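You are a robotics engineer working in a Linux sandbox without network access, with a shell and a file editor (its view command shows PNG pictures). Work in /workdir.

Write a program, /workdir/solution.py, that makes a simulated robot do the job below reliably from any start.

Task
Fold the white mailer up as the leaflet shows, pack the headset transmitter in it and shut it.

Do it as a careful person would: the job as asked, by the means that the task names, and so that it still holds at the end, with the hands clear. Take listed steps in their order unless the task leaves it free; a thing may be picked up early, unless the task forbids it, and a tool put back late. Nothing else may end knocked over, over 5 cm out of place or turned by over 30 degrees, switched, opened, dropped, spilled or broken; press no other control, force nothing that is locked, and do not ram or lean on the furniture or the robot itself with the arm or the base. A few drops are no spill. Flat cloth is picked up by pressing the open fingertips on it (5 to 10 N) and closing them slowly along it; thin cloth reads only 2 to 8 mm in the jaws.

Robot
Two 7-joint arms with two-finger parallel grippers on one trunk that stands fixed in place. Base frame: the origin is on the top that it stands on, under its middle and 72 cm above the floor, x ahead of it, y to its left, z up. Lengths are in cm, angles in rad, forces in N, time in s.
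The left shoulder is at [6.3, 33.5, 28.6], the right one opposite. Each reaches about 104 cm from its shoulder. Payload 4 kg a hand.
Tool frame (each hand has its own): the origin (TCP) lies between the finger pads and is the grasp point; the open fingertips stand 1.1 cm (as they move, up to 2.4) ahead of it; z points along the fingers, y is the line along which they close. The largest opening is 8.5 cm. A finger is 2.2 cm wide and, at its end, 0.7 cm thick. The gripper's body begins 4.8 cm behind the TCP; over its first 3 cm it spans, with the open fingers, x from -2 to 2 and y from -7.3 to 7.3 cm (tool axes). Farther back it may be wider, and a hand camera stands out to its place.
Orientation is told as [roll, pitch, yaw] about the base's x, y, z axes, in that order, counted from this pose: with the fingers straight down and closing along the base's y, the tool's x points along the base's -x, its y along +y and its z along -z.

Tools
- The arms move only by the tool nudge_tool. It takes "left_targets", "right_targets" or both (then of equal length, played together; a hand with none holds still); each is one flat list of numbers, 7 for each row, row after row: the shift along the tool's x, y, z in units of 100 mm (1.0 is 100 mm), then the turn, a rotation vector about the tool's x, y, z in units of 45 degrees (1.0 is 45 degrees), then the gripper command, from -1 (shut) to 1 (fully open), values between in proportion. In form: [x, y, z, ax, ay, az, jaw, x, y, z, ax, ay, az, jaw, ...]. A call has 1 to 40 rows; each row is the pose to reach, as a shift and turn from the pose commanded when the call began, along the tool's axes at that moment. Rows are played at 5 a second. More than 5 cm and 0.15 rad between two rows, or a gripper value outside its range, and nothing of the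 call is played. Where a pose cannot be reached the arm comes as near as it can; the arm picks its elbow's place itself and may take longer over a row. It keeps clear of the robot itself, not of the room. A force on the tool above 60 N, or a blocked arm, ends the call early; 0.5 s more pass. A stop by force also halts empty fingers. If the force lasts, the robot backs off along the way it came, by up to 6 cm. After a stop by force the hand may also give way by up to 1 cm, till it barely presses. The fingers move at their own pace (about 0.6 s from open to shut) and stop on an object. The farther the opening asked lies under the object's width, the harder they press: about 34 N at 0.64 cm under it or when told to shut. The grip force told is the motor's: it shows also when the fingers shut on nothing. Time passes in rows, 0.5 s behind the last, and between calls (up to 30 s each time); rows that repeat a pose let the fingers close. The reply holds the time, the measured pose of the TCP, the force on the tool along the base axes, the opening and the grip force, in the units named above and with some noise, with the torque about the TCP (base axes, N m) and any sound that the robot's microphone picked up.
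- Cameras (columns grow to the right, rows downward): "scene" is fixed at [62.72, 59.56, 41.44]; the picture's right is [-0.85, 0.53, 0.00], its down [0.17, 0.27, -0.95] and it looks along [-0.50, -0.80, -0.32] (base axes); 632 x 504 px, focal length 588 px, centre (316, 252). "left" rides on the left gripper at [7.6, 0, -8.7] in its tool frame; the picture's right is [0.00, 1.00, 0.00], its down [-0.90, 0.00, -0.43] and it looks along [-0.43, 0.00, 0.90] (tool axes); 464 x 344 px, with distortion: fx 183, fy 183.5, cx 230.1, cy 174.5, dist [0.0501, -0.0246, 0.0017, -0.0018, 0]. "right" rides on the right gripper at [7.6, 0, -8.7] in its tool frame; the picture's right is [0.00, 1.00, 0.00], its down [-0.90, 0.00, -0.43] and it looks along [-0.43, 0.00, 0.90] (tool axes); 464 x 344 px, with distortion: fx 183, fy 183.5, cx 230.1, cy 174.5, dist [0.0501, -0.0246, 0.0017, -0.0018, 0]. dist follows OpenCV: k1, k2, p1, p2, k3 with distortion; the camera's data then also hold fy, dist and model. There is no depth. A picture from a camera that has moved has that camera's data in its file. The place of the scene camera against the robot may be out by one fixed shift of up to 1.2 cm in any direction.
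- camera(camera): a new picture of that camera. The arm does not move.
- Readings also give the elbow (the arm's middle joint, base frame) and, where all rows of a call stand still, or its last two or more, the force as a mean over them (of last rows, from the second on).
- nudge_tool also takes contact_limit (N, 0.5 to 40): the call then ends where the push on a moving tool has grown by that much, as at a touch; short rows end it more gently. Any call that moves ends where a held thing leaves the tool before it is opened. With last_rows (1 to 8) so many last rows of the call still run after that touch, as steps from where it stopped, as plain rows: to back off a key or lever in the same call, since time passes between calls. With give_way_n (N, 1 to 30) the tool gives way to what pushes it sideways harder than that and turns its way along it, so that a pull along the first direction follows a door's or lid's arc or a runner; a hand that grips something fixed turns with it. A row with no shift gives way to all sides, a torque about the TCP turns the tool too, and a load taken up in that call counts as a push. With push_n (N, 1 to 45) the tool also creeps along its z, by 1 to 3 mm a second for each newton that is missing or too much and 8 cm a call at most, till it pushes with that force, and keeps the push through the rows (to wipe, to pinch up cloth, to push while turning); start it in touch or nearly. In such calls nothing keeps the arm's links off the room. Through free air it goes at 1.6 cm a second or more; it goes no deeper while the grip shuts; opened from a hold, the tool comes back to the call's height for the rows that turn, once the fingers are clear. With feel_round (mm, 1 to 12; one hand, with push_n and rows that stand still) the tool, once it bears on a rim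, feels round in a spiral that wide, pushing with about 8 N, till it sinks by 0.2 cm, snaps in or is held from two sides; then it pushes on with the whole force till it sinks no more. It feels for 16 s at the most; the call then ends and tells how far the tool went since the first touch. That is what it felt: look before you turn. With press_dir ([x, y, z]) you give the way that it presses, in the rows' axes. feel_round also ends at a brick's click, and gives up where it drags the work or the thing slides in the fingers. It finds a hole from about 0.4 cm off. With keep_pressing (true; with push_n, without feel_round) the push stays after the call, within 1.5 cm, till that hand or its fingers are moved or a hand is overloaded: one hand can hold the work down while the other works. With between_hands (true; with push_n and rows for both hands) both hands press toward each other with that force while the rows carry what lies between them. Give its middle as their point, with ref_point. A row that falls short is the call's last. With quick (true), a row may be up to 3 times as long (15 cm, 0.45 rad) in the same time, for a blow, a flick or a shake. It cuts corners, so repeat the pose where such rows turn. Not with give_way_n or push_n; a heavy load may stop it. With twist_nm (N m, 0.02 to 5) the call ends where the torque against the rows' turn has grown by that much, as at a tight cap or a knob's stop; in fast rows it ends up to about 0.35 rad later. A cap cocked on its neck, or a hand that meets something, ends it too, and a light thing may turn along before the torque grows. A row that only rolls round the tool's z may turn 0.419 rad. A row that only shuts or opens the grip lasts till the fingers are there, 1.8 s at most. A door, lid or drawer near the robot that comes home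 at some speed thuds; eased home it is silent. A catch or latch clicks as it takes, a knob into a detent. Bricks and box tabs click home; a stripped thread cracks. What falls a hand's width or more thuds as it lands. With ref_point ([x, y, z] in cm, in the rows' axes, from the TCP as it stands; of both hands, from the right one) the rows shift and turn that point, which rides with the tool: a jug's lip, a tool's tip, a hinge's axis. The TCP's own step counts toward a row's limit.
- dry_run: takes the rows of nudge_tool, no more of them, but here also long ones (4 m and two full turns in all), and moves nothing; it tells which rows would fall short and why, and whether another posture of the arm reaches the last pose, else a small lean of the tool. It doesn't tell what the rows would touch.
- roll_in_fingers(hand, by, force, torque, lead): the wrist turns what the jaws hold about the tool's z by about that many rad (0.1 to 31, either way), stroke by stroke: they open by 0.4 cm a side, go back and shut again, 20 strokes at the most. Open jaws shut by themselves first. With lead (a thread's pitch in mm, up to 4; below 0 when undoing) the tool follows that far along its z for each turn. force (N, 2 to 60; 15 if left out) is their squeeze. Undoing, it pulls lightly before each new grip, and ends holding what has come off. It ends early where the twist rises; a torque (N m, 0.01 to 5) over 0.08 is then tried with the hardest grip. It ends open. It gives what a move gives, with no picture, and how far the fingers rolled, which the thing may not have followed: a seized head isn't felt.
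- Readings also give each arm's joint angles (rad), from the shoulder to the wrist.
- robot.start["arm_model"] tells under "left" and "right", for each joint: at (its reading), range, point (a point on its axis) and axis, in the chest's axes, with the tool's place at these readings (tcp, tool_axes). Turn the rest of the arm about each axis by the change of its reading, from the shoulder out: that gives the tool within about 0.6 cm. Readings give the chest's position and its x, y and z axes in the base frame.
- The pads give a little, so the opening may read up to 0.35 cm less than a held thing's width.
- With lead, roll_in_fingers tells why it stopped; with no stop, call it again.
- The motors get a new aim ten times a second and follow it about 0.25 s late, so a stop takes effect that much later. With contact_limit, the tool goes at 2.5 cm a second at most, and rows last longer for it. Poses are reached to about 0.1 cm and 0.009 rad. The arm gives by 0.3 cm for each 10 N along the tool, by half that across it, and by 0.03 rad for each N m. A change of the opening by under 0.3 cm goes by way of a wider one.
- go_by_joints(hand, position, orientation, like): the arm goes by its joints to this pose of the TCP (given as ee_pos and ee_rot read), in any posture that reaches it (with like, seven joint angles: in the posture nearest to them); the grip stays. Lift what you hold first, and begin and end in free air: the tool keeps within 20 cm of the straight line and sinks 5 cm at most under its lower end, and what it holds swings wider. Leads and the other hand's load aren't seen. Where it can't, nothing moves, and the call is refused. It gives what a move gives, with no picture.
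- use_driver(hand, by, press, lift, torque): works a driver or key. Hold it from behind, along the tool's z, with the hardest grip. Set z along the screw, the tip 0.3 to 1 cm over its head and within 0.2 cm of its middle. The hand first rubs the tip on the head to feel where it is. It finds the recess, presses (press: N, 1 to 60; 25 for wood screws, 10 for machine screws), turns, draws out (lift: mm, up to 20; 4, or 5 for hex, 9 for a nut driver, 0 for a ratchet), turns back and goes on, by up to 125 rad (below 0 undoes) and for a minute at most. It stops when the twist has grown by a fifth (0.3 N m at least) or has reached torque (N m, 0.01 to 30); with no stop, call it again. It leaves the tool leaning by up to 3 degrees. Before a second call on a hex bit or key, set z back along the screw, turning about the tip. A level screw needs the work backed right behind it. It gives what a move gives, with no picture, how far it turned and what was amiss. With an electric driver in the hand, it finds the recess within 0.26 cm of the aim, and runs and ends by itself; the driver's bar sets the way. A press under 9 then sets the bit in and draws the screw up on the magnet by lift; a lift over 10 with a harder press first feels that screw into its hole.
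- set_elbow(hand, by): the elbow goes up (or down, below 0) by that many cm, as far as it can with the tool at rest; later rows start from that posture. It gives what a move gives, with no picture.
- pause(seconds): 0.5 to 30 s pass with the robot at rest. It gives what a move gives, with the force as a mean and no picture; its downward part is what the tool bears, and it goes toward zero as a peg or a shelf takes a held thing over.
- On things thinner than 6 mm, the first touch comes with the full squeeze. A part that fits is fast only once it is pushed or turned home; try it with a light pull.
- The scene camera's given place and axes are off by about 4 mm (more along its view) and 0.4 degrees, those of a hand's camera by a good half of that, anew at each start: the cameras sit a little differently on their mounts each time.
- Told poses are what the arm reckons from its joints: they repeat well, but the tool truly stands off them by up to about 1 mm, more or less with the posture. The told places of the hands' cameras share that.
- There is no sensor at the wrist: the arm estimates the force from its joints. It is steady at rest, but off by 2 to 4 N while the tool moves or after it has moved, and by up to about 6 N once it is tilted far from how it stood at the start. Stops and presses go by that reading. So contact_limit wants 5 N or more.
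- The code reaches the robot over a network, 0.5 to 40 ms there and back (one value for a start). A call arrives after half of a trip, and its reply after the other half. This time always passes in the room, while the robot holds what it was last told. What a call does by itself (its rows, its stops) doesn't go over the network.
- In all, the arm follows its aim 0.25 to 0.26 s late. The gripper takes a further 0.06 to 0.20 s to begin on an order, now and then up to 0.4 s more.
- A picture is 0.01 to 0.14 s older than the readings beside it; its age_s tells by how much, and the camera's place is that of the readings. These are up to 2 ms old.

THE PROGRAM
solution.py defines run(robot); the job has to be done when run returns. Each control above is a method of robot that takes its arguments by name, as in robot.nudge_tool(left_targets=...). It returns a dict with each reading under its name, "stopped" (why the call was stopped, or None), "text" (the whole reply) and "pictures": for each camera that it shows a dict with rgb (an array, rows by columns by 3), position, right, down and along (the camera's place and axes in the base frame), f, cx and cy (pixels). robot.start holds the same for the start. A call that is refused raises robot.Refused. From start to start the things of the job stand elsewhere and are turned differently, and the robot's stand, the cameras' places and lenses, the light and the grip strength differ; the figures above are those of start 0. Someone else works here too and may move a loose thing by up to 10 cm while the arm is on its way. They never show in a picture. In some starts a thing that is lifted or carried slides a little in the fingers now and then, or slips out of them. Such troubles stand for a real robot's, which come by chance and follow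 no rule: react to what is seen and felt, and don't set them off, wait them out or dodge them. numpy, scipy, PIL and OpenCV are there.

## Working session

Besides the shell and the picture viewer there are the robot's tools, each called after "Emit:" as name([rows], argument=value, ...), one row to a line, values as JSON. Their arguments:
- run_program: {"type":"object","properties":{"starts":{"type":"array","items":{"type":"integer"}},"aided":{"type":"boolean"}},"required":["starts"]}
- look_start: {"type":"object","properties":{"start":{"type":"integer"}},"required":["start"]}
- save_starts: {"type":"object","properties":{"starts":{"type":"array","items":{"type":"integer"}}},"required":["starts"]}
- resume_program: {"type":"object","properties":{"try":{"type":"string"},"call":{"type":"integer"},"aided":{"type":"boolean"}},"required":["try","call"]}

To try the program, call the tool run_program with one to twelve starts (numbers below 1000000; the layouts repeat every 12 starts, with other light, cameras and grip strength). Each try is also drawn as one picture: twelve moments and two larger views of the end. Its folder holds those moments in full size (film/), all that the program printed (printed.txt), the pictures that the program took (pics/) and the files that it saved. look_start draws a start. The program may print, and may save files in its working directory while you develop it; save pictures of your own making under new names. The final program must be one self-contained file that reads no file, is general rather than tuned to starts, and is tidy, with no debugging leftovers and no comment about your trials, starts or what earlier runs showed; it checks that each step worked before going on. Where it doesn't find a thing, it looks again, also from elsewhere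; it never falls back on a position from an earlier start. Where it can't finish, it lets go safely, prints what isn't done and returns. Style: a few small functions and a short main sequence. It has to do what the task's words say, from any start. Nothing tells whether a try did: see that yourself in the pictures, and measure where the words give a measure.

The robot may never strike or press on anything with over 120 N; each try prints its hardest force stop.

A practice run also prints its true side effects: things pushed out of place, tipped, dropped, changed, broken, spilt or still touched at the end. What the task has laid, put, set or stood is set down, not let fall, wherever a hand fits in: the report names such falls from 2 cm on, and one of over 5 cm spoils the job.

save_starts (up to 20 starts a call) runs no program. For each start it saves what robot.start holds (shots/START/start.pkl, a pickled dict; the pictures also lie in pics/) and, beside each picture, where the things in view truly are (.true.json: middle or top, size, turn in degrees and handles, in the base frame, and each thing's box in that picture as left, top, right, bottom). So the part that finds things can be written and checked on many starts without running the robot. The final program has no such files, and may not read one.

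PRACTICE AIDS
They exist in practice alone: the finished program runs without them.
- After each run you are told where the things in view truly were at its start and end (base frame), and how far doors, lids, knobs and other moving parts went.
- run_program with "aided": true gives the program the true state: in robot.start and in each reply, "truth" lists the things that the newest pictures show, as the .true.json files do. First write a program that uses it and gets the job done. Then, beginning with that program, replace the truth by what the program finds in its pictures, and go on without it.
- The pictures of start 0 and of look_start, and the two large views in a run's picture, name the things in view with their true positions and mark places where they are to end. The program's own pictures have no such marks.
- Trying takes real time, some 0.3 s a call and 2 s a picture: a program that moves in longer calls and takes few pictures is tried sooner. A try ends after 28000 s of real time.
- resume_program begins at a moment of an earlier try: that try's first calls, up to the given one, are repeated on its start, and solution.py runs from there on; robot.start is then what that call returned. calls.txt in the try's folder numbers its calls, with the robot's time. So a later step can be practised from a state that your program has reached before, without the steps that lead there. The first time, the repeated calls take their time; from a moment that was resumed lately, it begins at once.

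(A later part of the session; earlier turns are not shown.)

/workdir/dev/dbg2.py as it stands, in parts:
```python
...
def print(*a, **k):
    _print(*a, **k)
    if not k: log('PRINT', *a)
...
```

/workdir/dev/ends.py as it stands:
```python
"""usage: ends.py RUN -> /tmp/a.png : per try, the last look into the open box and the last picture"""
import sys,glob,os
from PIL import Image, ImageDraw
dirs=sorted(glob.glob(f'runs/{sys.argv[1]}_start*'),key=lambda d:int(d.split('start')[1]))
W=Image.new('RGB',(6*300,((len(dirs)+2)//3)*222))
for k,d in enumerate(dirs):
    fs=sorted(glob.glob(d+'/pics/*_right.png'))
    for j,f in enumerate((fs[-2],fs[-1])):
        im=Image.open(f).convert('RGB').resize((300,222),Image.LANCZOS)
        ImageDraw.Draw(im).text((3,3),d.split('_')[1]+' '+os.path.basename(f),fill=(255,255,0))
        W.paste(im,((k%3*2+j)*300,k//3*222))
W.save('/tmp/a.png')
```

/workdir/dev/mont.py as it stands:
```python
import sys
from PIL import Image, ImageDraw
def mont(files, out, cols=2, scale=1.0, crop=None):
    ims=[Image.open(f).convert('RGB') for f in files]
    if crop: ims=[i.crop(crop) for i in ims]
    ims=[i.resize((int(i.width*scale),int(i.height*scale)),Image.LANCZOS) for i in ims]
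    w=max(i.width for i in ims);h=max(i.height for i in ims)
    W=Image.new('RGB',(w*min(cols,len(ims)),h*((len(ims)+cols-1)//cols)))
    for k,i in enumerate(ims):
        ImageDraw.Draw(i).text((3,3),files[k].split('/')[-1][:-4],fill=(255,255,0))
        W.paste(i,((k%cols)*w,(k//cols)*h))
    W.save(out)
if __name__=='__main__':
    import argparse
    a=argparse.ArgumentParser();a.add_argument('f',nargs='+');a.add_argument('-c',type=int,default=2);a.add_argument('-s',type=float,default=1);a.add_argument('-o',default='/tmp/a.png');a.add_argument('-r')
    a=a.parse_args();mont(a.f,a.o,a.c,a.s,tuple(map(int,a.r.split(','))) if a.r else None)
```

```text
truly, at the start (base frame, cm): white mailer middle [16.2, -5.4, 0.2], turned 100.0 degrees; headset transmitter middle [20.7, -36.6, 1.2], turned -54.0 degrees; white mailer inside top [15.8, -5.5, 0.3], turned 100.0 degrees; white mailer left inner wall middle [19.0, -21.8, 0.2], turned to 0.0 degrees (shut 90.0, open 0.0); white mailer left wall top middle [18.6, -19.0, 0.2], turned to 0.0 degrees (shut 90.0, open 0.0); white mailer left outer wall middle [18.1, -16.1, 0.2], turned to -0.0 degrees (shut 90.0, open 0.0); white mailer left front ear middle [25.5, -14.2, 0.2], turned to -0.0 degrees (shut 90.0, open 0.0); white mailer left back ear middle [10.4, -16.8, 0.2], turned to 0.0 degrees (shut 90.0, open 0.0); white mailer left lid wing middle [2.4, -17.0, 0.2], turned to 0.0 degrees (shut 90.0, open 0.0); white mailer front wall middle [23.8, -4.0, 0.2], turned to 0.0 degrees (shut 90.0, open 0.0); white mailer back wall middle [8.5, -6.7, 0.2], turned to -0.0 degrees (shut 90.0, open 0.0); white mailer right front ear middle [22.0, 6.0, 0.2], turned to -0.0 degrees (shut 90.0, open 0.0)
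truly, at the end (base frame, cm): white mailer lid middle [23.8, 5.3, 5.0], turned to 91.1 degrees (shut 90.0, open 0.0); white mailer back wall middle [18.6, 5.3, 2.7], turned to 91.5 degrees (shut 90.0, open 0.0); white mailer right wall top middle [23.7, 13.3, 5.2], turned to 92.4 degrees (shut 90.0, open 0.0); white mailer left wall top middle [23.9, -2.7, 5.3], turned to 89.6 degrees (shut 90.0, open 0.0); white mailer right lid wing middle [23.7, 12.5, 3.2], turned to 88.7 degrees (shut 90.0, open 0.0); white mailer left lid wing middle [23.9, -1.9, 3.2], turned to 89.4 degrees (shut 90.0, open 0.0); white mailer right inner wall middle [23.7, 12.9, 2.7], turned to 86.8 degrees (shut 90.0, open 0.0); white mailer left inner wall middle [23.9, -2.3, 2.8], turned to 89.6 degrees (shut 90.0, open 0.0); white mailer front wall middle [29.1, 5.4, 2.7], turned to 88.9 degrees (shut 90.0, open 0.0); white mailer right outer wall middle [23.7, 13.7, 2.7], turned to 89.5 degrees (shut 90.0, open 0.0); white mailer left outer wall middle [23.9, -3.1, 2.7], turned to 89.4 degrees (shut 90.0, open 0.0)
truly, parts that move: white mailer left inner wall turns from 90 (shut) to 0 (open) degrees: 0 at the start, 0 to 110.5 on the way, 89.6 at the end; white mailer left wall top turns from 90 (shut) to 0 (open) degrees: 0 at the start, 0 to 98.8 on the way, 89.6 at the end; white mailer left outer wall turns from 90 (shut) to 0 (open) degrees: -0 at the start, -0 to 90.6 on the way, 89.4 at the end; white mailer left front ear turns from 90 (shut) to 0 (open) degrees: -0 at the start, -52.1 to 163.3 on the way, 89.6 at the end; white mailer left back ear turns from 90 (shut) to 0 (open) degrees: 0 at the start, -45.2 to 162.6 on the way, 89.5 at the end; white mailer left lid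 wing turns from 90 (shut) to 0 (open) degrees: 0 at the start, 0 to 155.4 on the way, 89.4 at the end; white mailer front wall turns from 90 (shut) to 0 (open) degrees: 0 at the start, 0 to 152.7 on the way, 88.9 at the end; white mailer back wall turns from 90 (shut) to 0 (open) degrees: -0 at the start, -0 to 152.8 on the way, 91.5 at the end
The mailer is folded, packed and shut.

start 112: the program ran to its end; ended at 561 s after 288 calls; force stops 0; side effects: none; picture: runs/052_start112/film.png
truly, at the start (base frame, cm): white mailer middle [19.5, -6.4, 0.2], turned 114.0 degrees; headset transmitter middle [21.3, -31.1, 1.2], turned 177.0 degrees; white mailer inside top [19.1, -6.5, 0.3], turned 114.0 degrees; white mailer left front ear middle [30.7, -12.6, 0.2], turned to -0.0 degrees (shut 90.0, open 0.0); white mailer left inner wall middle [26.3, -21.5, 0.2], turned to 0.0 degrees (shut 90.0, open 0.0); white mailer left wall top middle [25.1, -19.0, 0.2], turned to 0.0 degrees (shut 90.0, open 0.0); white mailer front wall middle [26.5, -3.2, 0.2], turned to 0.0 degrees (shut 90.0, open 0.0); white mailer left outer wall middle [23.9, -16.3, 0.2], turned to -0.0 degrees (shut 90.0, open 0.0); white mailer left back ear middle [16.7, -18.9, 0.2], turned to 0.0 degrees (shut 90.0, open 0.0); white mailer left lid wing middle [9.0, -21.0, 0.2], turned to 0.0 degrees (shut 90.0, open 0.0); white mailer right front ear middle [22.2, 6.1, 0.2], turned to -0.0 degrees (shut 90.0, open 0.0); white mailer back wall middle [12.3, -9.6, 0.2], turned to -0.0 degrees (shut 90.0, open 0.0); white mailer right outer wall middle [15.0, 3.6, 0.2], turned to -0.0 degrees (shut 90.0, open 0.0)
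truly, at the end (base frame, cm): white mailer middle [24.3, 5.1, 0.2], turned 90.0 degrees; headset transmitter middle [24.4, 5.3, 1.5], turned -90.0 degrees; white mailer inside top [23.9, 5.1, 0.3], turned 90.0 degrees; white mailer lid middle [24.3, 5.1, 5.0], turned to 91.1 degrees (shut 90.0, open 0.0); white mailer back wall middle [19.1, 5.2, 2.7], turned to 91.5 degrees (shut 90.0, open 0.0); white mailer left wall top middle [24.3, -2.9, 5.3], turned to 90.3 degrees (shut 90.0, open 0.0); white mailer right wall top middle [24.3, 13.2, 5.2], turned to 92.7 degrees (shut 90.0, open 0.0); white mailer left lid wing middle [24.3, -2.1, 3.2], turned to 88.7 degrees (shut 90.0, open 0.0); white mailer right lid wing middle [24.3, 12.4, 3.2], turned to 88.7 degrees (shut 90.0, open 0.0); white mailer tuck flap middle [29.3, 5.1, 2.6], turned to 88.4 degrees (shut 90.0, open 0.0); white mailer left inner wall middle [24.3, -2.5, 2.7], turned to 88.9 degrees (shut 90.0, open 0.0); white mailer right inner wall middle [24.3, 12.8, 2.7], turned to 86.5 degrees (shut 90.0, open 0.0); white mailer front wall middle [29.6, 5.1, 2.7], turned to 88.3 degrees (shut 90.0, open 0.0); white mailer left outer wall middle [24.3, -3.2, 2.7], turned to 89.4 degrees (shut 90.0, open 0.0); white mailer right outer wall middle [24.3, 13.5, 2.7], turned to 89.4 degrees (shut 90.0, open 0.0); white mailer left front ear middle [27.3, -2.9, 2.6], turned to 89.6 degrees (shut 90.0, open 0.0)
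truly, parts that move: white mailer left front ear turns from 90 (shut) to 0 (open) degrees: -0 at the start, -43 to 162.9 on the way, 89.6 at the end; white mailer left inner wall turns from 90 (shut) to 0 (open) degrees: 0 at the start, 0 to 109.5 on the way, 88.9 at the end; white mailer left wall top turns from 90 (shut) to 0 (open) degrees: 0 at the start, 0 to 99.4 on the way, 90.3 at the end; white mailer front wall turns from 90 (shut) to 0 (open) degrees: 0 at the start, 0 to 150.4 on the way, 88.3 at the end; white mailer left outer wall turns from 90 (shut) to 0 (open) degrees: -0 at the start, -0 to 90.5 on the way, 89.4 at the end; white mailer left back ear turns from 90 (shut) to 0 (open) degrees: 0 at the start, -41.9 to 161.3 on the way, 89.5 at the end; white mailer left lid wing turns from 90 (shut) to 0 (open) degrees: 0 at the start, 0 to 153.5 on the way, 88.7 at the end; white mailer right front ear turns from 90 (shut) to 0 (open) degrees: -0 at the start, -43 to 164.7 on the way, 89.4 at the end
The mailer is folded, packed and shut.

start 113: the program ran to its end; ended at 555 s after 281 calls; force stops 0; side effects: none; picture: runs/052_start113/film.png
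truly, at the start (base frame, cm): white mailer middle [17.4, -9.5, 0.2], turned 95.0 degrees; headset transmitter middle [16.7, -32.1, 1.2], turned -180.0 degrees; white mailer inside top [17.0, -9.5, 0.3], turned 95.0 degrees; white mailer right front ear middle [24.1, 1.4, 0.2], turned to -0.0 degrees (shut 90.0, open 0.0); white mailer front wall middle [25.1, -8.8, 0.2], turned to 0.0 degrees (shut 90.0, open 0.0); white mailer left inner wall middle [19.0, -26.0, 0.2], turned to 0.0 degrees (shut 90.0, open 0.0); white mailer left front ear middle [26.0, -19.0, 0.2], turned to -0.0 degrees (shut 90.0, open 0.0); white mailer left wall top middle [18.7, -23.2, 0.2], turned to 0.0 degrees (shut 90.0, open 0.0); white mailer right outer wall middle [16.4, 1.3, 0.2], turned to -0.0 degrees (shut 90.0, open 0.0); white mailer right wall top middle [16.1, 4.2, 0.2], turned to 0.0 degrees (shut 90.0, open 0.0); white mailer left outer wall middle [18.4, -20.4, 0.2], turned to -0.0 degrees (shut 90.0, open 0.0); white mailer right inner wall middle [15.8, 7.0, 0.2], turned to 0.0 degrees (shut 90.0, open 0.0); white mailer right back ear middle [8.8, 0.0, 0.2], turned to 0.0 degrees (shut 90.0, open 0.0); white mailer back wall middle [9.6, -10.2, 0.2], turned to -0.0 degrees (shut 90.0, open 0.0)
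truly, at the end (base frame, cm): white mailer middle [24.0, 5.3, 0.2], turned 91.0 degrees; headset transmitter middle [24.0, 5.4, 1.5], turned -89.0 degrees; white mailer inside top [23.6, 5.3, 0.3], turned 91.0 degrees; white mailer lid middle [24.0, 5.3, 5.0], turned to 91.1 degrees (shut 90.0, open 0.0); white mailer back wall middle [18.8, 5.2, 2.7], turned to 91.5 degrees (shut 90.0, open 0.0); white mailer left wall top middle [24.2, -2.8, 5.3], turned to 90.7 degrees (shut 90.0, open 0.0); white mailer right wall top middle [23.9, 13.3, 5.2], turned to 92.6 degrees (shut 90.0, open 0.0); white mailer left lid wing middle [24.1, -1.9, 3.2], turned to 89.8 degrees (shut 90.0, open 0.0); white mailer right lid wing middle [23.9, 12.5, 3.2], turned to 88.7 degrees (shut 90.0, open 0.0); white mailer left inner wall middle [24.2, -2.4, 2.7], turned to 88.5 degrees (shut 90.0, open 0.0); white mailer left back ear middle [21.2, -2.8, 2.5], turned to 89.5 degrees (shut 90.0, open 0.0); white mailer right inner wall middle [23.9, 12.9, 2.7], turned to 86.6 degrees (shut 90.0, open 0.0); white mailer tuck flap middle [29.0, 5.3, 2.6], turned to 88.4 degrees (shut 90.0, open 0.0); white mailer front wall middle [29.3, 5.3, 2.7], turned to 89.0 degrees (shut 90.0, open 0.0); white mailer left outer wall middle [24.2, -3.1, 2.7], turned to 89.4 degrees (shut 90.0, open 0.0); white mailer right outer wall middle [23.9, 13.6, 2.7], turned to 89.5 degrees (shut 90.0, open 0.0)
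truly, parts that move: white mailer right front ear turns from 90 (shut) to 0 (open) degrees: -0 at the start, -51.5 to 168.7 on the way, 89.4 at the end; white mailer front wall turns from 90 (shut) to 0 (open) degrees: 0 at the start, 0 to 152.5 on the way, 89 at the end; white mailer left inner wall turns from 90 (shut) to 0 (open) degrees: 0 at the start, 0 to 108 on the way, 88.5 at the end; white mailer left front ear turns from 90 (shut) to 0 (open) degrees: -0 at the start, -51.5 to 161.6 on the way, 89.4 at the end; white mailer left wall top turns from 90 (shut) to 0 (open) degrees: 0 at the start, 0 to 99.1 on the way, 90.7 at the end; white mailer right outer wall turns from 90 (shut) to 0 (open) degrees: -0 at the start, -0.1 to 90.7 on the way, 89.5 at the end; white mailer right wall top turns from 90 (shut) to 0 (open) degrees: 0 at the start, -0.7 to 98.8 on the way, 92.6 at the end; white mailer left outer wall turns from 90 (shut) to 0 (open) degrees: -0 at the start, -0 to 90.6 on the way, 89.4 at the end
The mailer is folded, packed and shut.

start 114: the program ran to its end; ended at 543 s after 269 calls; force stops 0; side effects: none; picture: runs/052_start114/film.png
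truly, at the start (base frame, cm): white mailer middle [13.2, 0.2, 0.2], turned 85.0 degrees; headset transmitter middle [17.8, -25.1, 1.2], turned 36.0 degrees; white mailer inside top [12.8, 0.2, 0.3], turned 85.0 degrees; white mailer left front ear middle [19.9, -10.7, 0.2], turned to -0.0 degrees (shut 90.0, open 0.0); white mailer left inner wall middle [11.7, -16.3, 0.2], turned to 0.0 degrees (shut 90.0, open 0.0); white mailer left wall top middle [12.0, -13.5, 0.2], turned to 0.0 degrees (shut 90.0, open 0.0); white mailer left outer wall middle [12.2, -10.6, 0.2], turned to -0.0 degrees (shut 90.0, open 0.0); white mailer front wall middle [21.0, -0.5, 0.2], turned to 0.0 degrees (shut 90.0, open 0.0)
truly, at the end (base frame, cm): white mailer inside top [23.8, 5.2, 0.3], turned 91.0 degrees; white mailer lid middle [24.2, 5.2, 5.0], turned to 91.1 degrees (shut 90.0, open 0.0); white mailer back wall middle [19.0, 5.2, 2.7], turned to 91.5 degrees (shut 90.0, open 0.0); white mailer right wall top middle [24.1, 13.2, 5.2], turned to 92.1 degrees (shut 90.0, open 0.0); white mailer left wall top middle [24.3, -2.8, 5.3], turned to 90.3 degrees (shut 90.0, open 0.0); white mailer right lid wing middle [24.1, 12.5, 3.2], turned to 88.7 degrees (shut 90.0, open 0.0); white mailer left lid wing middle [24.3, -2.0, 3.2], turned to 88.9 degrees (shut 90.0, open 0.0); white mailer right inner wall middle [24.1, 12.9, 2.7], turned to 87.1 degrees (shut 90.0, open 0.0); white mailer left inner wall middle [24.3, -2.4, 2.8], turned to 88.9 degrees (shut 90.0, open 0.0); white mailer tuck flap middle [29.2, 5.3, 2.6], turned to 88.4 degrees (shut 90.0, open 0.0); white mailer front wall middle [29.5, 5.3, 2.7], turned to 88.9 degrees (shut 90.0, open 0.0); white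 mailer right outer wall middle [24.1, 13.6, 2.7], turned to 89.4 degrees (shut 90.0, open 0.0); white mailer left outer wall middle [24.3, -3.1, 2.7], turned to 89.4 degrees (shut 90.0, open 0.0); leaflet middle [-22.8, -1.3, 13.3], turned 100.0 degrees
truly, parts that move: white mailer left front ear turns from 90 (shut) to 0 (open) degrees: -0 at the start, -45.9 to 165 on the way, 89.5 at the end; white mailer left inner wall turns from 90 (shut) to 0 (open) degrees: 0 at the start, 0 to 111 on the way, 88.9 at the end; white mailer left wall top turns from 90 (shut) to 0 (open) degrees: 0 at the start, 0 to 99.1 on the way, 90.3 at the end; white mailer left outer wall turns from 90 (shut) to 0 (open) degrees: -0 at the start, -0 to 90.6 on the way, 89.4 at the end; white mailer front wall turns from 90 (shut) to 0 (open) degrees: 0 at the start, 0 to 151 on the way, 88.9 at the end; white mailer right front ear turns from 90 (shut) to 0 (open) degrees: -0 at the start, -45.9 to 168.4 on the way, 89.6 at the end; white mailer right inner wall turns from 90 (shut) to 0 (open) degrees: 0 at the start, 0 to 110.7 on the way, 87.1 at the end; white mailer right outer wall turns from 90 (shut) to 0 (open) degrees: -0 at the start, -0.1 to 90.7 on the way, 89.4 at the end
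The mailer is folded, packed and shut.

start 115: the program ran to its end; ended at 549 s after 275 calls; force stops 0; side effects: none; picture: runs/052_start115/film.png
truly, at the start (base frame, cm): white mailer middle [16.4, -8.0, 0.2], turned 83.0 degrees; headset transmitter middle [-0.4, -22.9, 1.2], turned 37.0 degrees; white mailer inside top [16.0, -7.9, 0.3], turned 83.0 degrees; white mailer left inner wall middle [14.5, -24.5, 0.2], turned to 0.0 degrees (shut 90.0, open 0.0); white mailer left front ear middle [22.9, -19.1, 0.2], turned to -0.0 degrees (shut 90.0, open 0.0); white mailer left wall top middle [14.8, -21.7, 0.2], turned to 0.0 degrees (shut 90.0, open 0.0); white mailer left outer wall middle [15.2, -18.8, 0.2], turned to -0.0 degrees (shut 90.0, open 0.0); white mailer left back ear middle [7.6, -17.3, 0.2], turned to 0.0 degrees (shut 90.0, open 0.0); white mailer front wall middle [24.2, -8.9, 0.2], turned to 0.0 degrees (shut 90.0, open 0.0); white mailer back wall middle [8.7, -7.1, 0.2], turned to -0.0 degrees (shut 90.0, open 0.0); white mailer left lid wing middle [0.0, -15.1, 0.2], turned to 0.0 degrees (shut 90.0, open 0.0); white mailer right front ear middle [25.3, 1.3, 0.2], turned to -0.0 degrees (shut 90.0, open 0.0); white mailer lid middle [1.1, -6.2, 0.2], turned to -0.0 degrees (shut 90.0, open 0.0); white mailer right outer wall middle [17.7, 2.9, 0.2], turned to -0.0 degrees (shut 90.0, open 0.0)
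truly, at the end (base frame, cm): white mailer middle [23.5, 5.2, 0.2], turned 91.0 degrees; white mailer inside top [23.1, 5.2, 0.3], turned 91.0 degrees; white mailer lid middle [23.4, 5.2, 5.0], turned to 91.1 degrees (shut 90.0, open 0.0); white mailer back wall middle [18.3, 5.2, 2.7], turned to 91.5 degrees (shut 90.0, open 0.0); white mailer left wall top middle [23.5, -2.8, 5.3], turned to 90.4 degrees (shut 90.0, open 0.0); white mailer right wall top middle [23.4, 13.3, 5.2], turned to 93.3 degrees (shut 90.0, open 0.0); white mailer left lid wing middle [23.5, -2.0, 3.2], turned to 88.7 degrees (shut 90.0, open 0.0); white mailer right lid wing middle [23.4, 12.5, 3.2], turned to 88.7 degrees (shut 90.0, open 0.0); white mailer left inner wall middle [23.5, -2.4, 2.7], turned to 88.8 degrees (shut 90.0, open 0.0); white mailer right inner wall middle [23.4, 12.9, 2.7], turned to 85.9 degrees (shut 90.0, open 0.0); white mailer front wall middle [28.8, 5.3, 2.7], turned to 88.9 degrees (shut 90.0, open 0.0); white mailer left outer wall middle [23.6, -3.1, 2.7], turned to 89.4 degrees (shut 90.0, open 0.0); white mailer right outer wall middle [23.4, 13.6, 2.7], turned to 89.5 degrees (shut 90.0, open 0.0); white mailer left front ear middle [26.6, -2.7, 2.6], turned to 89.5 degrees (shut 90.0, open 0.0); white mailer right front ear middle [26.4, 13.3, 2.6], turned to 89.4 degrees (shut 90.0, open 0.0); cap electrode middle [11.8, 46.8, 1.8], turned 90.0 degrees
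truly, parts that move: white mailer left inner wall turns from 90 (shut) to 0 (open) degrees: 0 at the start, 0 to 109.9 on the way, 88.8 at the end; white mailer left front ear turns from 90 (shut) to 0 (open) degrees: -0 at the start, -52.5 to 166.4 on the way, 89.5 at the end; white mailer left wall top turns from 90 (shut) to 0 (open) degrees: 0 at the start, 0 to 99.2 on the way, 90.4 at the end; white mailer left outer wall turns from 90 (shut) to 0 (open) degrees: -0 at the start, -0 to 90.6 on the way, 89.4 at the end; white mailer left back ear turns from 90 (shut) to 0 (open) degrees: 0 at the start, -43.7 to 159.8 on the way, 89.5 at the end; white mailer front wall turns from 90 (shut) to 0 (open) degrees: 0 at the start, 0 to 152.8 on the way, 88.9 at the end; white mailer back wall turns from 90 (shut) to 0 (open) degrees: -0 at the start, -0 to 152.4 on the way, 91.5 at the end; white mailer left lid wing turns from 90 (shut) to 0 (open) degrees: 0 at the start, 0 to 153.9 on the way, 88.7 at the end
The mailer is folded, packed and shut.

start 116: the program ran to its end; ended at 589 s after 312 calls; force stops 0; side effects: none; picture: runs/052_start116/film.png
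truly, at the start (base frame, cm): white mailer middle [18.9, 6.0, 0.2], turned 76.0 degrees; headset transmitter middle [16.9, -28.5, 1.2], turned -76.0 degrees; white mailer inside top [18.5, 6.1, 0.3], turned 76.0 degrees; white mailer right front ear middle [28.9, 14.0, 0.2], turned to -0.0 degrees (shut 90.0, open 0.0); white mailer front wall middle [26.4, 4.1, 0.2], turned to 0.0 degrees (shut 90.0, open 0.0); white mailer right inner wall middle [23.0, 22.1, 0.2], turned to 0.0 degrees (shut 90.0, open 0.0); white mailer right wall top middle [22.3, 19.4, 0.2], turned to 0.0 degrees (shut 90.0, open 0.0); white mailer right outer wall middle [21.6, 16.6, 0.2], turned to -0.0 degrees (shut 90.0, open 0.0); white mailer left front ear middle [23.8, -5.8, 0.2], turned to -0.0 degrees (shut 90.0, open 0.0); white mailer right back ear middle [14.0, 17.8, 0.2], turned to 0.0 degrees (shut 90.0, open 0.0); white mailer back wall middle [11.3, 7.9, 0.2], turned to -0.0 degrees (shut 90.0, open 0.0); white mailer left outer wall middle [16.2, -4.6, 0.2], turned to -0.0 degrees (shut 90.0, open 0.0); white mailer left inner wall middle [14.8, -10.1, 0.2], turned to 0.0 degrees (shut 90.0, open 0.0); white mailer left wall top middle [15.5, -7.3, 0.2], turned to 0.0 degrees (shut 90.0, open 0.0)
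truly, at the end (base frame, cm): white mailer middle [24.2, 5.2, 0.2], turned 91.0 degrees; white mailer inside top [23.8, 5.2, 0.3], turned 91.0 degrees; white mailer lid middle [24.2, 5.2, 5.0], turned to 91.1 degrees (shut 90.0, open 0.0); white mailer back wall middle [19.0, 5.1, 2.7], turned to 91.5 degrees (shut 90.0, open 0.0); white mailer right wall top middle [24.0, 13.3, 5.2], turned to 92.2 degrees (shut 90.0, open 0.0); white mailer left wall top middle [24.4, -2.8, 5.3], turned to 89.5 degrees (shut 90.0, open 0.0); white mailer right lid wing middle [24.0, 12.5, 3.2], turned to 89.1 degrees (shut 90.0, open 0.0); white mailer left lid wing middle [24.3, -2.0, 3.2], turned to 89.2 degrees (shut 90.0, open 0.0); white mailer right inner wall middle [24.0, 12.9, 2.7], turned to 87.0 degrees (shut 90.0, open 0.0); white mailer left inner wall middle [24.4, -2.4, 2.8], turned to 89.7 degrees (shut 90.0, open 0.0); white mailer front wall middle [29.5, 5.4, 2.7], turned to 88.9 degrees (shut 90.0, open 0.0); white mailer right outer wall middle [24.0, 13.6, 2.7], turned to 89.4 degrees (shut 90.0, open 0.0); white mailer left outer wall middle [24.4, -3.1, 2.7], turned to 89.5 degrees (shut 90.0, open 0.0); white mailer right front ear middle [27.0, 13.3, 2.6], turned to 89.4 degrees (shut 90.0, open 0.0); white mailer left front ear middle [27.4, -2.7, 2.6], turned to 89.7 degrees (shut 90.0, open 0.0)
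truly, parts that move: white mailer right front ear turns from 90 (shut) to 0 (open) degrees: -0 at the start, -48.2 to 167.6 on the way, 89.4 at the end; white mailer front wall turns from 90 (shut) to 0 (open) degrees: 0 at the start, 0 to 151.6 on the way, 88.9 at the end; white mailer right inner wall turns from 90 (shut) to 0 (open) degrees: 0 at the start, 0 to 109.3 on the way, 87 at the end; white mailer right wall top turns from 90 (shut) to 0 (open) degrees: 0 at the start, -0.7 to 99 on the way, 92.2 at the end; white mailer right outer wall turns from 90 (shut) to 0 (open) degrees: -0 at the start, -0 to 90.7 on the way, 89.4 at the end; white mailer left front ear turns from 90 (shut) to 0 (open) degrees: -0 at the start, -48.2 to 162.7 on the way, 89.7 at the end; white mailer right back ear turns from 90 (shut) to 0 (open) degrees: 0 at the start, -44 to 163.7 on the way, 89.5 at the end; white mailer back wall turns from 90 (shut) to 0 (open) degrees: -0 at the start, -0 to 152.5 on the way, 91.5 at the end
Could not pack the transmitter: stopped in row 9 (right hand): the held thing left the tool; the commanded pose is now the measured one
Could not pack the transmitter: the transmitter was moved
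The mailer is folded, packed and shut.

start 117: the program ran to its end; ended at 543 s after 271 calls; force stops 0; side effects: none; picture: runs/052_start117/film.png
truly, at the start (base frame, cm): white mailer middle [21.0, -10.4, 0.2], turned 100.0 degrees; headset transmitter middle [17.7, -35.4, 1.2], turned -111.0 degrees; white mailer inside top [20.6, -10.5, 0.3], turned 100.0 degrees; white mailer left inner wall middle [24.0, -26.7, 0.2], turned to 0.0 degrees (shut 90.0, open 0.0); white mailer left wall top middle [23.5, -24.0, 0.2], turned to 0.0 degrees (shut 90.0, open 0.0); white mailer front wall middle [28.7, -9.0, 0.2], turned to 0.0 degrees (shut 90.0, open 0.0); white mailer left front ear middle [30.4, -19.1, 0.2], turned to -0.0 degrees (shut 90.0, open 0.0); white mailer right front ear middle [26.7, 1.1, 0.2], turned to -0.0 degrees (shut 90.0, open 0.0); white mailer left outer wall middle [23.0, -21.1, 0.2], turned to -0.0 degrees (shut 90.0, open 0.0); white mailer left back ear middle [15.3, -21.9, 0.2], turned to 0.0 degrees (shut 90.0, open 0.0)
truly, at the end (base frame, cm): white mailer lid middle [23.7, 5.0, 5.0], turned to 91.1 degrees (shut 90.0, open 0.0); white mailer back wall middle [18.5, 5.0, 2.7], turned to 91.5 degrees (shut 90.0, open 0.0); white mailer left wall top middle [23.7, -3.0, 5.2], turned to 94.1 degrees (shut 90.0, open 0.0); white mailer right wall top middle [23.6, 13.1, 5.2], turned to 92.1 degrees (shut 90.0, open 0.0); white mailer right lid wing middle [23.6, 12.3, 3.2], turned to 89.1 degrees (shut 90.0, open 0.0); white mailer left inner wall middle [23.7, -2.6, 2.7], turned to 86.3 degrees (shut 90.0, open 0.0); white mailer right inner wall middle [23.6, 12.7, 2.7], turned to 87.1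 degrees (shut 90.0, open 0.0); white mailer front wall middle [29.0, 5.1, 2.7], turned to 88.9 degrees (shut 90.0, open 0.0); white mailer left outer wall middle [23.7, -3.3, 2.7], turned to 89.5 degrees (shut 90.0, open 0.0); white mailer right outer wall middle [23.6, 13.4, 2.7], turned to 89.4 degrees (shut 90.0, open 0.0); white mailer left front ear middle [26.8, -2.9, 2.6], turned to 89.4 degrees (shut 90.0, open 0.0); cap electrode middle [16.8, 41.8, 1.8], turned 90.0 degrees; cap electrode middle [16.8, 46.2, 1.8], turned 90.0 degrees; cap electrode middle [12.0, 41.8, 1.8], turned 90.0 degrees; cap electrode middle [12.0, 46.2, 1.8], turned 90.0 degrees; cap electrode middle [7.2, 41.8, 1.8], turned 90.0 degrees
truly, parts that move: white mailer left inner wall turns from 90 (shut) to 0 (open) degrees: 0 at the start, 0 to 110.7 on the way, 86.3 at the end; white mailer left wall top turns from 90 (shut) to 0 (open) degrees: 0 at the start, 0 to 99.2 on the way, 94.1 at the end; white mailer front wall turns from 90 (shut) to 0 (open) degrees: 0 at the start, 0 to 152.9 on the way, 88.9 at the end; white mailer left front ear turns from 90 (shut) to 0 (open) degrees: -0 at the start, -52.7 to 160.3 on the way, 89.4 at the end; white mailer right front ear turns from 90 (shut) to 0 (open) degrees: -0 at the start, -52.7 to 164.3 on the way, 89.4 at the end; white mailer left outer wall turns from 90 (shut) to 0 (open) degrees: -0 at the start, -0.1 to 90.6 on the way, 89.5 at the end; white mailer left back ear turns from 90 (shut) to 0 (open) degrees: 0 at the start, -43.5 to 165.7 on the way, 89.5 at the end; white mailer right inner wall turns from 90 (shut) to 0 (open) degrees: 0 at the start, 0 to 110.8 on the way, 87.1 at the end
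The mailer is folded, packed and shut.

start 118: the program ran to its end; ended at 544 s after 275 calls; force stops 0; side effects: none; picture: runs/052_start118/film.png
truly, at the start (base frame, cm): white mailer middle [16.1, -0.3, 0.2], turned 84.0 degrees; headset transmitter middle [26.2, -27.1, 1.2], turned 91.0 degrees; white mailer inside top [15.7, -0.3, 0.3], turned 84.0 degrees; white mailer front wall middle [23.8, -1.1, 0.2], turned to 0.0 degrees (shut 90.0, open 0.0); white mailer right front ear middle [24.8, 9.1, 0.2], turned to -0.0 degrees (shut 90.0, open 0.0); white mailer left front ear middle [22.7, -11.3, 0.2], turned to -0.0 degrees (shut 90.0, open 0.0)
truly, at the end (base frame, cm): white mailer lid middle [24.1, 5.2, 5.0], turned to 91.1 degrees (shut 90.0, open 0.0); white mailer back wall middle [19.0, 5.1, 2.7], turned to 91.5 degrees (shut 90.0, open 0.0); white mailer left wall top middle [24.3, -2.8, 5.3], turned to 87.1 degrees (shut 90.0, open 0.0); white mailer right wall top middle [24.1, 13.2, 5.2], turned to 92.7 degrees (shut 90.0, open 0.0); white mailer left lid wing middle [24.3, -2.1, 3.2], turned to 88.7 degrees (shut 90.0, open 0.0); white mailer right lid wing middle [24.1, 12.4, 3.2], turned to 88.7 degrees (shut 90.0, open 0.0); white mailer left inner wall middle [24.3, -2.5, 2.8], turned to 92.1 degrees (shut 90.0, open 0.0); white mailer right inner wall middle [24.1, 12.8, 2.7], turned to 86.5 degrees (shut 90.0, open 0.0); white mailer front wall middle [29.5, 5.3, 2.7], turned to 88.9 degrees (shut 90.0, open 0.0); white mailer left outer wall middle [24.3, -3.2, 2.7], turned to 89.4 degrees (shut 90.0, open 0.0); white mailer right outer wall middle [24.1, 13.5, 2.7], turned to 89.5 degrees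 (shut 90.0, open 0.0)
truly, parts that move: white mailer front wall turns from 90 (shut) to 0 (open) degrees: 0 at the start, 0 to 151.5 on the way, 88.9 at the end; white mailer right front ear turns from 90 (shut) to 0 (open) degrees: -0 at the start, -47.7 to 167.9 on the way, 89.4 at the end; white mailer left front ear turns from 90 (shut) to 0 (open) degrees: -0 at the start, -47.7 to 163.9 on the way, 89.4 at the end; white mailer right inner wall turns from 90 (shut) to 0 (open) degrees: 0 at the start, 0 to 110.4 on the way, 86.5 at the end; white mailer right wall top turns from 90 (shut) to 0 (open) degrees: 0 at the start, -0.8 to 99 on the way, 92.7 at the end; white mailer right outer wall turns from 90 (shut) to 0 (open) degrees: -0 at the start, -0.1 to 90.7 on the way, 89.5 at the end; white mailer right back ear turns from 90 (shut) to 0 (open) degrees: 0 at the start, -44.2 to 166.3 on the way, 89.5 at the end; white mailer back wall turns from 90 (shut) to 0 (open) degrees: -0 at the start, -0 to 152.6 on the way, 91.5 at the end
The mailer is folded, packed and shut.

start 119: the program ran to its end; ended at 568 s after 296 calls; force stops 0; side effects: none; picture: runs/052_start119/film.png
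truly, at the start (base frame, cm): white mailer middle [18.1, -4.2, 0.2], turned 117.0 degrees; headset transmitter middle [16.3, -29.8, 1.2], turned 178.0 degrees; white mailer inside top [17.7, -4.4, 0.3], turned 117.0 degrees; white mailer left inner wall middle [25.7, -19.0, 0.2], turned to 0.0 degrees (shut 90.0, open 0.0); white mailer left wall top middle [24.4, -16.4, 0.2], turned to 0.0 degrees (shut 90.0, open 0.0); white mailer left outer wall middle [23.1, -13.9, 0.2], turned to -0.0 degrees (shut 90.0, open 0.0); white mailer left back ear middle [15.9, -16.8, 0.2], turned to 0.0 degrees (shut 90.0, open 0.0); white mailer left front ear middle [29.6, -9.8, 0.2], turned to -0.0 degrees (shut 90.0, open 0.0); white mailer left lid wing middle [8.4, -19.3, 0.2], turned to 0.0 degrees (shut 90.0, open 0.0); white mailer front wall middle [25.0, -0.6, 0.2], turned to 0.0 degrees (shut 90.0, open 0.0); white mailer back wall middle [11.1, -7.7, 0.2], turned to -0.0 degrees (shut 90.0, open 0.0)
truly, at the end (base frame, cm): white mailer middle [24.3, 5.2, 0.2], turned 90.0 degrees; white mailer lid middle [24.2, 5.2, 5.0], turned to 91.1 degrees (shut 90.0, open 0.0); white mailer back wall middle [19.1, 5.1, 2.7], turned to 91.5 degrees (shut 90.0, open 0.0); white mailer right wall top middle [24.3, 13.2, 5.2], turned to 93.2 degrees (shut 90.0, open 0.0); white mailer left wall top middle [24.3, -2.9, 5.3], turned to 87.9 degrees (shut 90.0, open 0.0); white mailer right lid wing middle [24.3, 12.4, 3.2], turned to 88.7 degrees (shut 90.0, open 0.0); white mailer left lid wing middle [24.3, -2.1, 3.2], turned to 89.7 degrees (shut 90.0, open 0.0); white mailer right inner wall middle [24.3, 12.8, 2.7], turned to 86.0 degrees (shut 90.0, open 0.0); white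 mailer tuck flap middle [29.3, 5.2, 2.6], turned to 88.4 degrees (shut 90.0, open 0.0); white mailer left inner wall middle [24.3, -2.5, 2.8], turned to 91.2 degrees (shut 90.0, open 0.0); white mailer front wall middle [29.6, 5.2, 2.7], turned to 88.9 degrees (shut 90.0, open 0.0); white mailer right outer wall middle [24.3, 13.5, 2.7], turned to 89.5 degrees (shut 90.0, open 0.0); white mailer left outer wall middle [24.3, -3.2, 2.7], turned to 89.4 degrees (shut 90.0, open 0.0); white mailer left front ear middle [27.3, -2.9, 2.6], turned to 89.6 degrees (shut 90.0, open 0.0); leaflet middle [-21.9, -3.3, 13.3], turned 100.0 degrees
truly, parts that move: white mailer left inner wall turns from 90 (shut) to 0 (open) degrees: 0 at the start, 0 to 110.2 on the way, 91.2 at the end; white mailer left wall top turns from 90 (shut) to 0 (open) degrees: 0 at the start, -0.1 to 99.2 on the way, 87.9 at the end; white mailer left outer wall turns from 90 (shut) to 0 (open) degrees: -0 at the start, -0 to 90.6 on the way, 89.4 at the end; white mailer left back ear turns from 90 (shut) to 0 (open) degrees: 0 at the start, -46.5 to 162.5 on the way, 89.5 at the end; white mailer left front ear turns from 90 (shut) to 0 (open) degrees: -0 at the start, -49.6 to 163.9 on the way, 89.6 at the end; white mailer left lid wing turns from 90 (shut) to 0 (open) degrees: 0 at the start, 0 to 156.7 on the way, 89.7 at the end; white mailer front wall turns from 90 (shut) to 0 (open) degrees: 0 at the start, 0 to 152 on the way, 88.9 at the end; white mailer back wall turns from 90 (shut) to 0 (open) degrees: -0 at the start, -0 to 153.1 on the way, 91.5 at the end
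Could not pack the transmitter: the transmitter was moved
The mailer is folded, packed and shut.
```

```bash
cd /workdir && cmp solution.py dev/bak/main_final.py && echo "solution.py is the version that ran"; python3 dev/ends.py 052; python3 dev/mont.py $(ls runs/052_start116/pics/*_right.png | tail -20 | head -16) $(ls runs/052_start119/pics/*_right.png | tail -15 | head -8) -c 6 -s .68 -o /tmp/b.png
```

```text
solution.py is the version that ran
```

View /tmp/a.png

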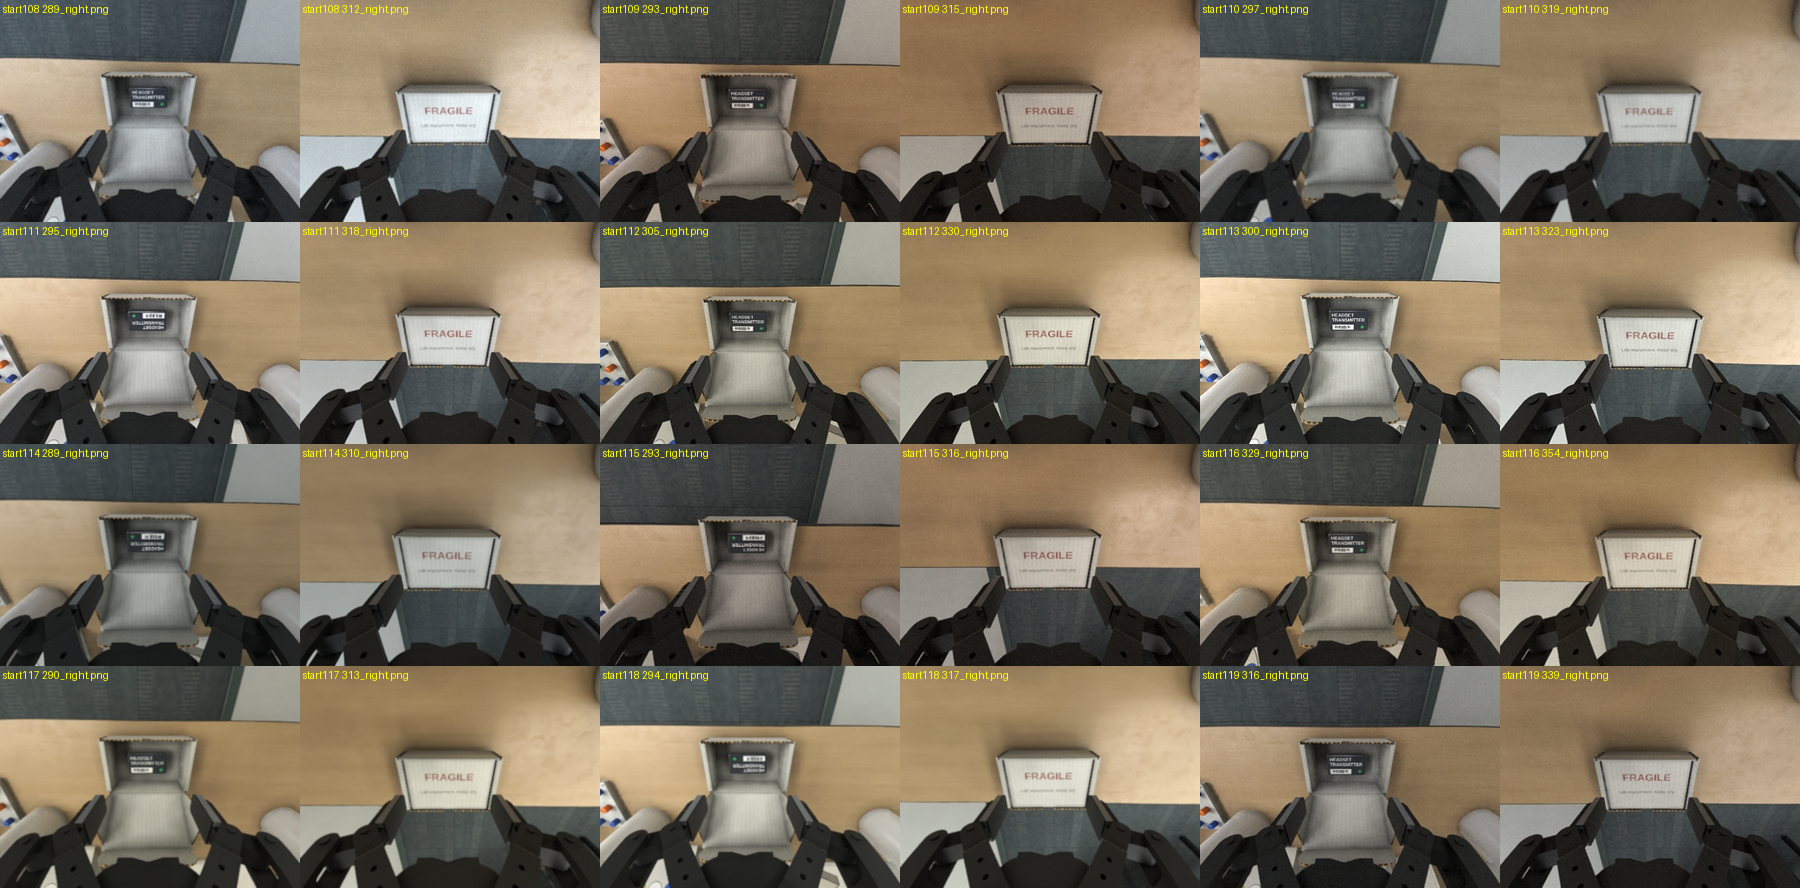

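View /tmp/b.png

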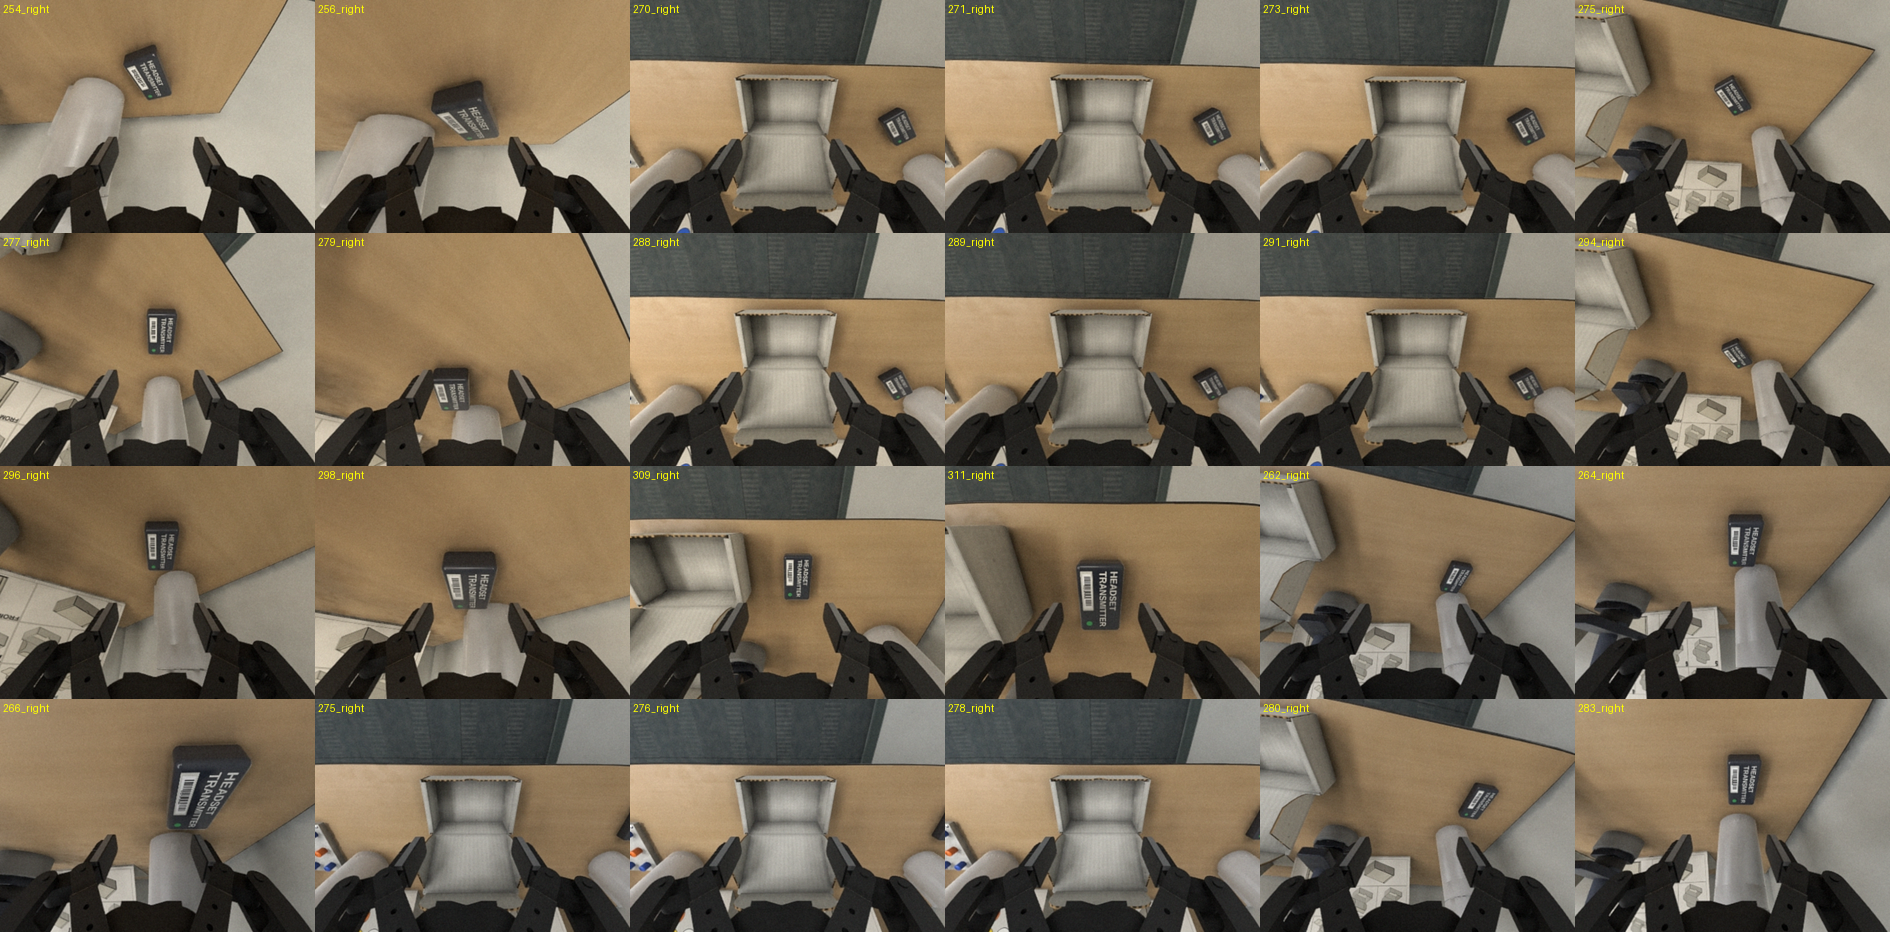

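View /workdir/runs/052_start116/film.png

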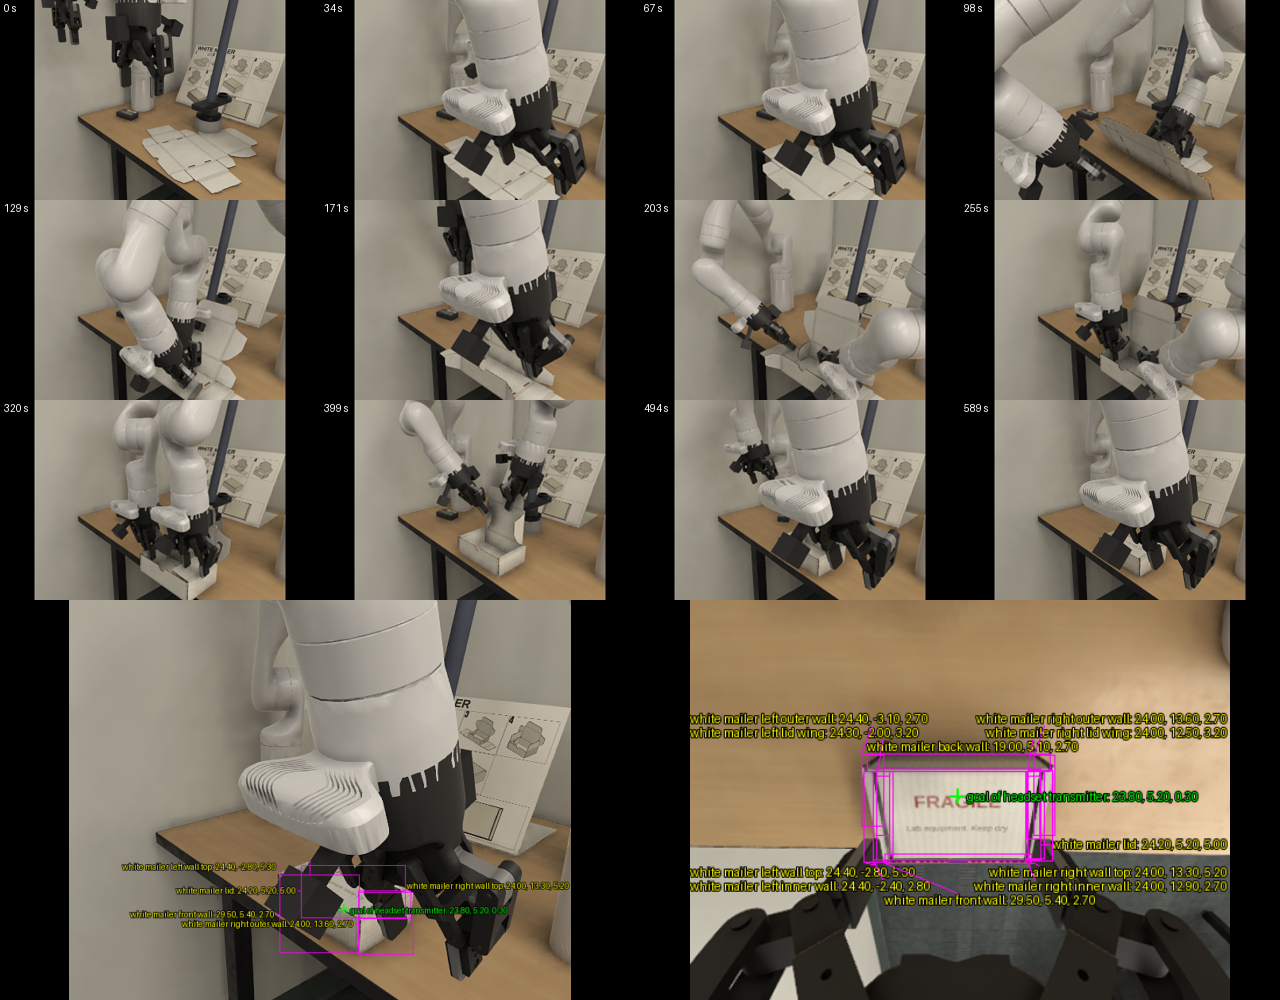

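```bash
cd /workdir && wc -l solution.py && cmp solution.py dev/bak/main_final.py && echo identical && python3 -c "import ast;ast.parse(open('solution.py').read());print('parses')" && grep -nE "open\(|truth|pickle|imwrite|np\.load|np\.save" solution.py
```

```text
909 solution.py
identical
parses
```

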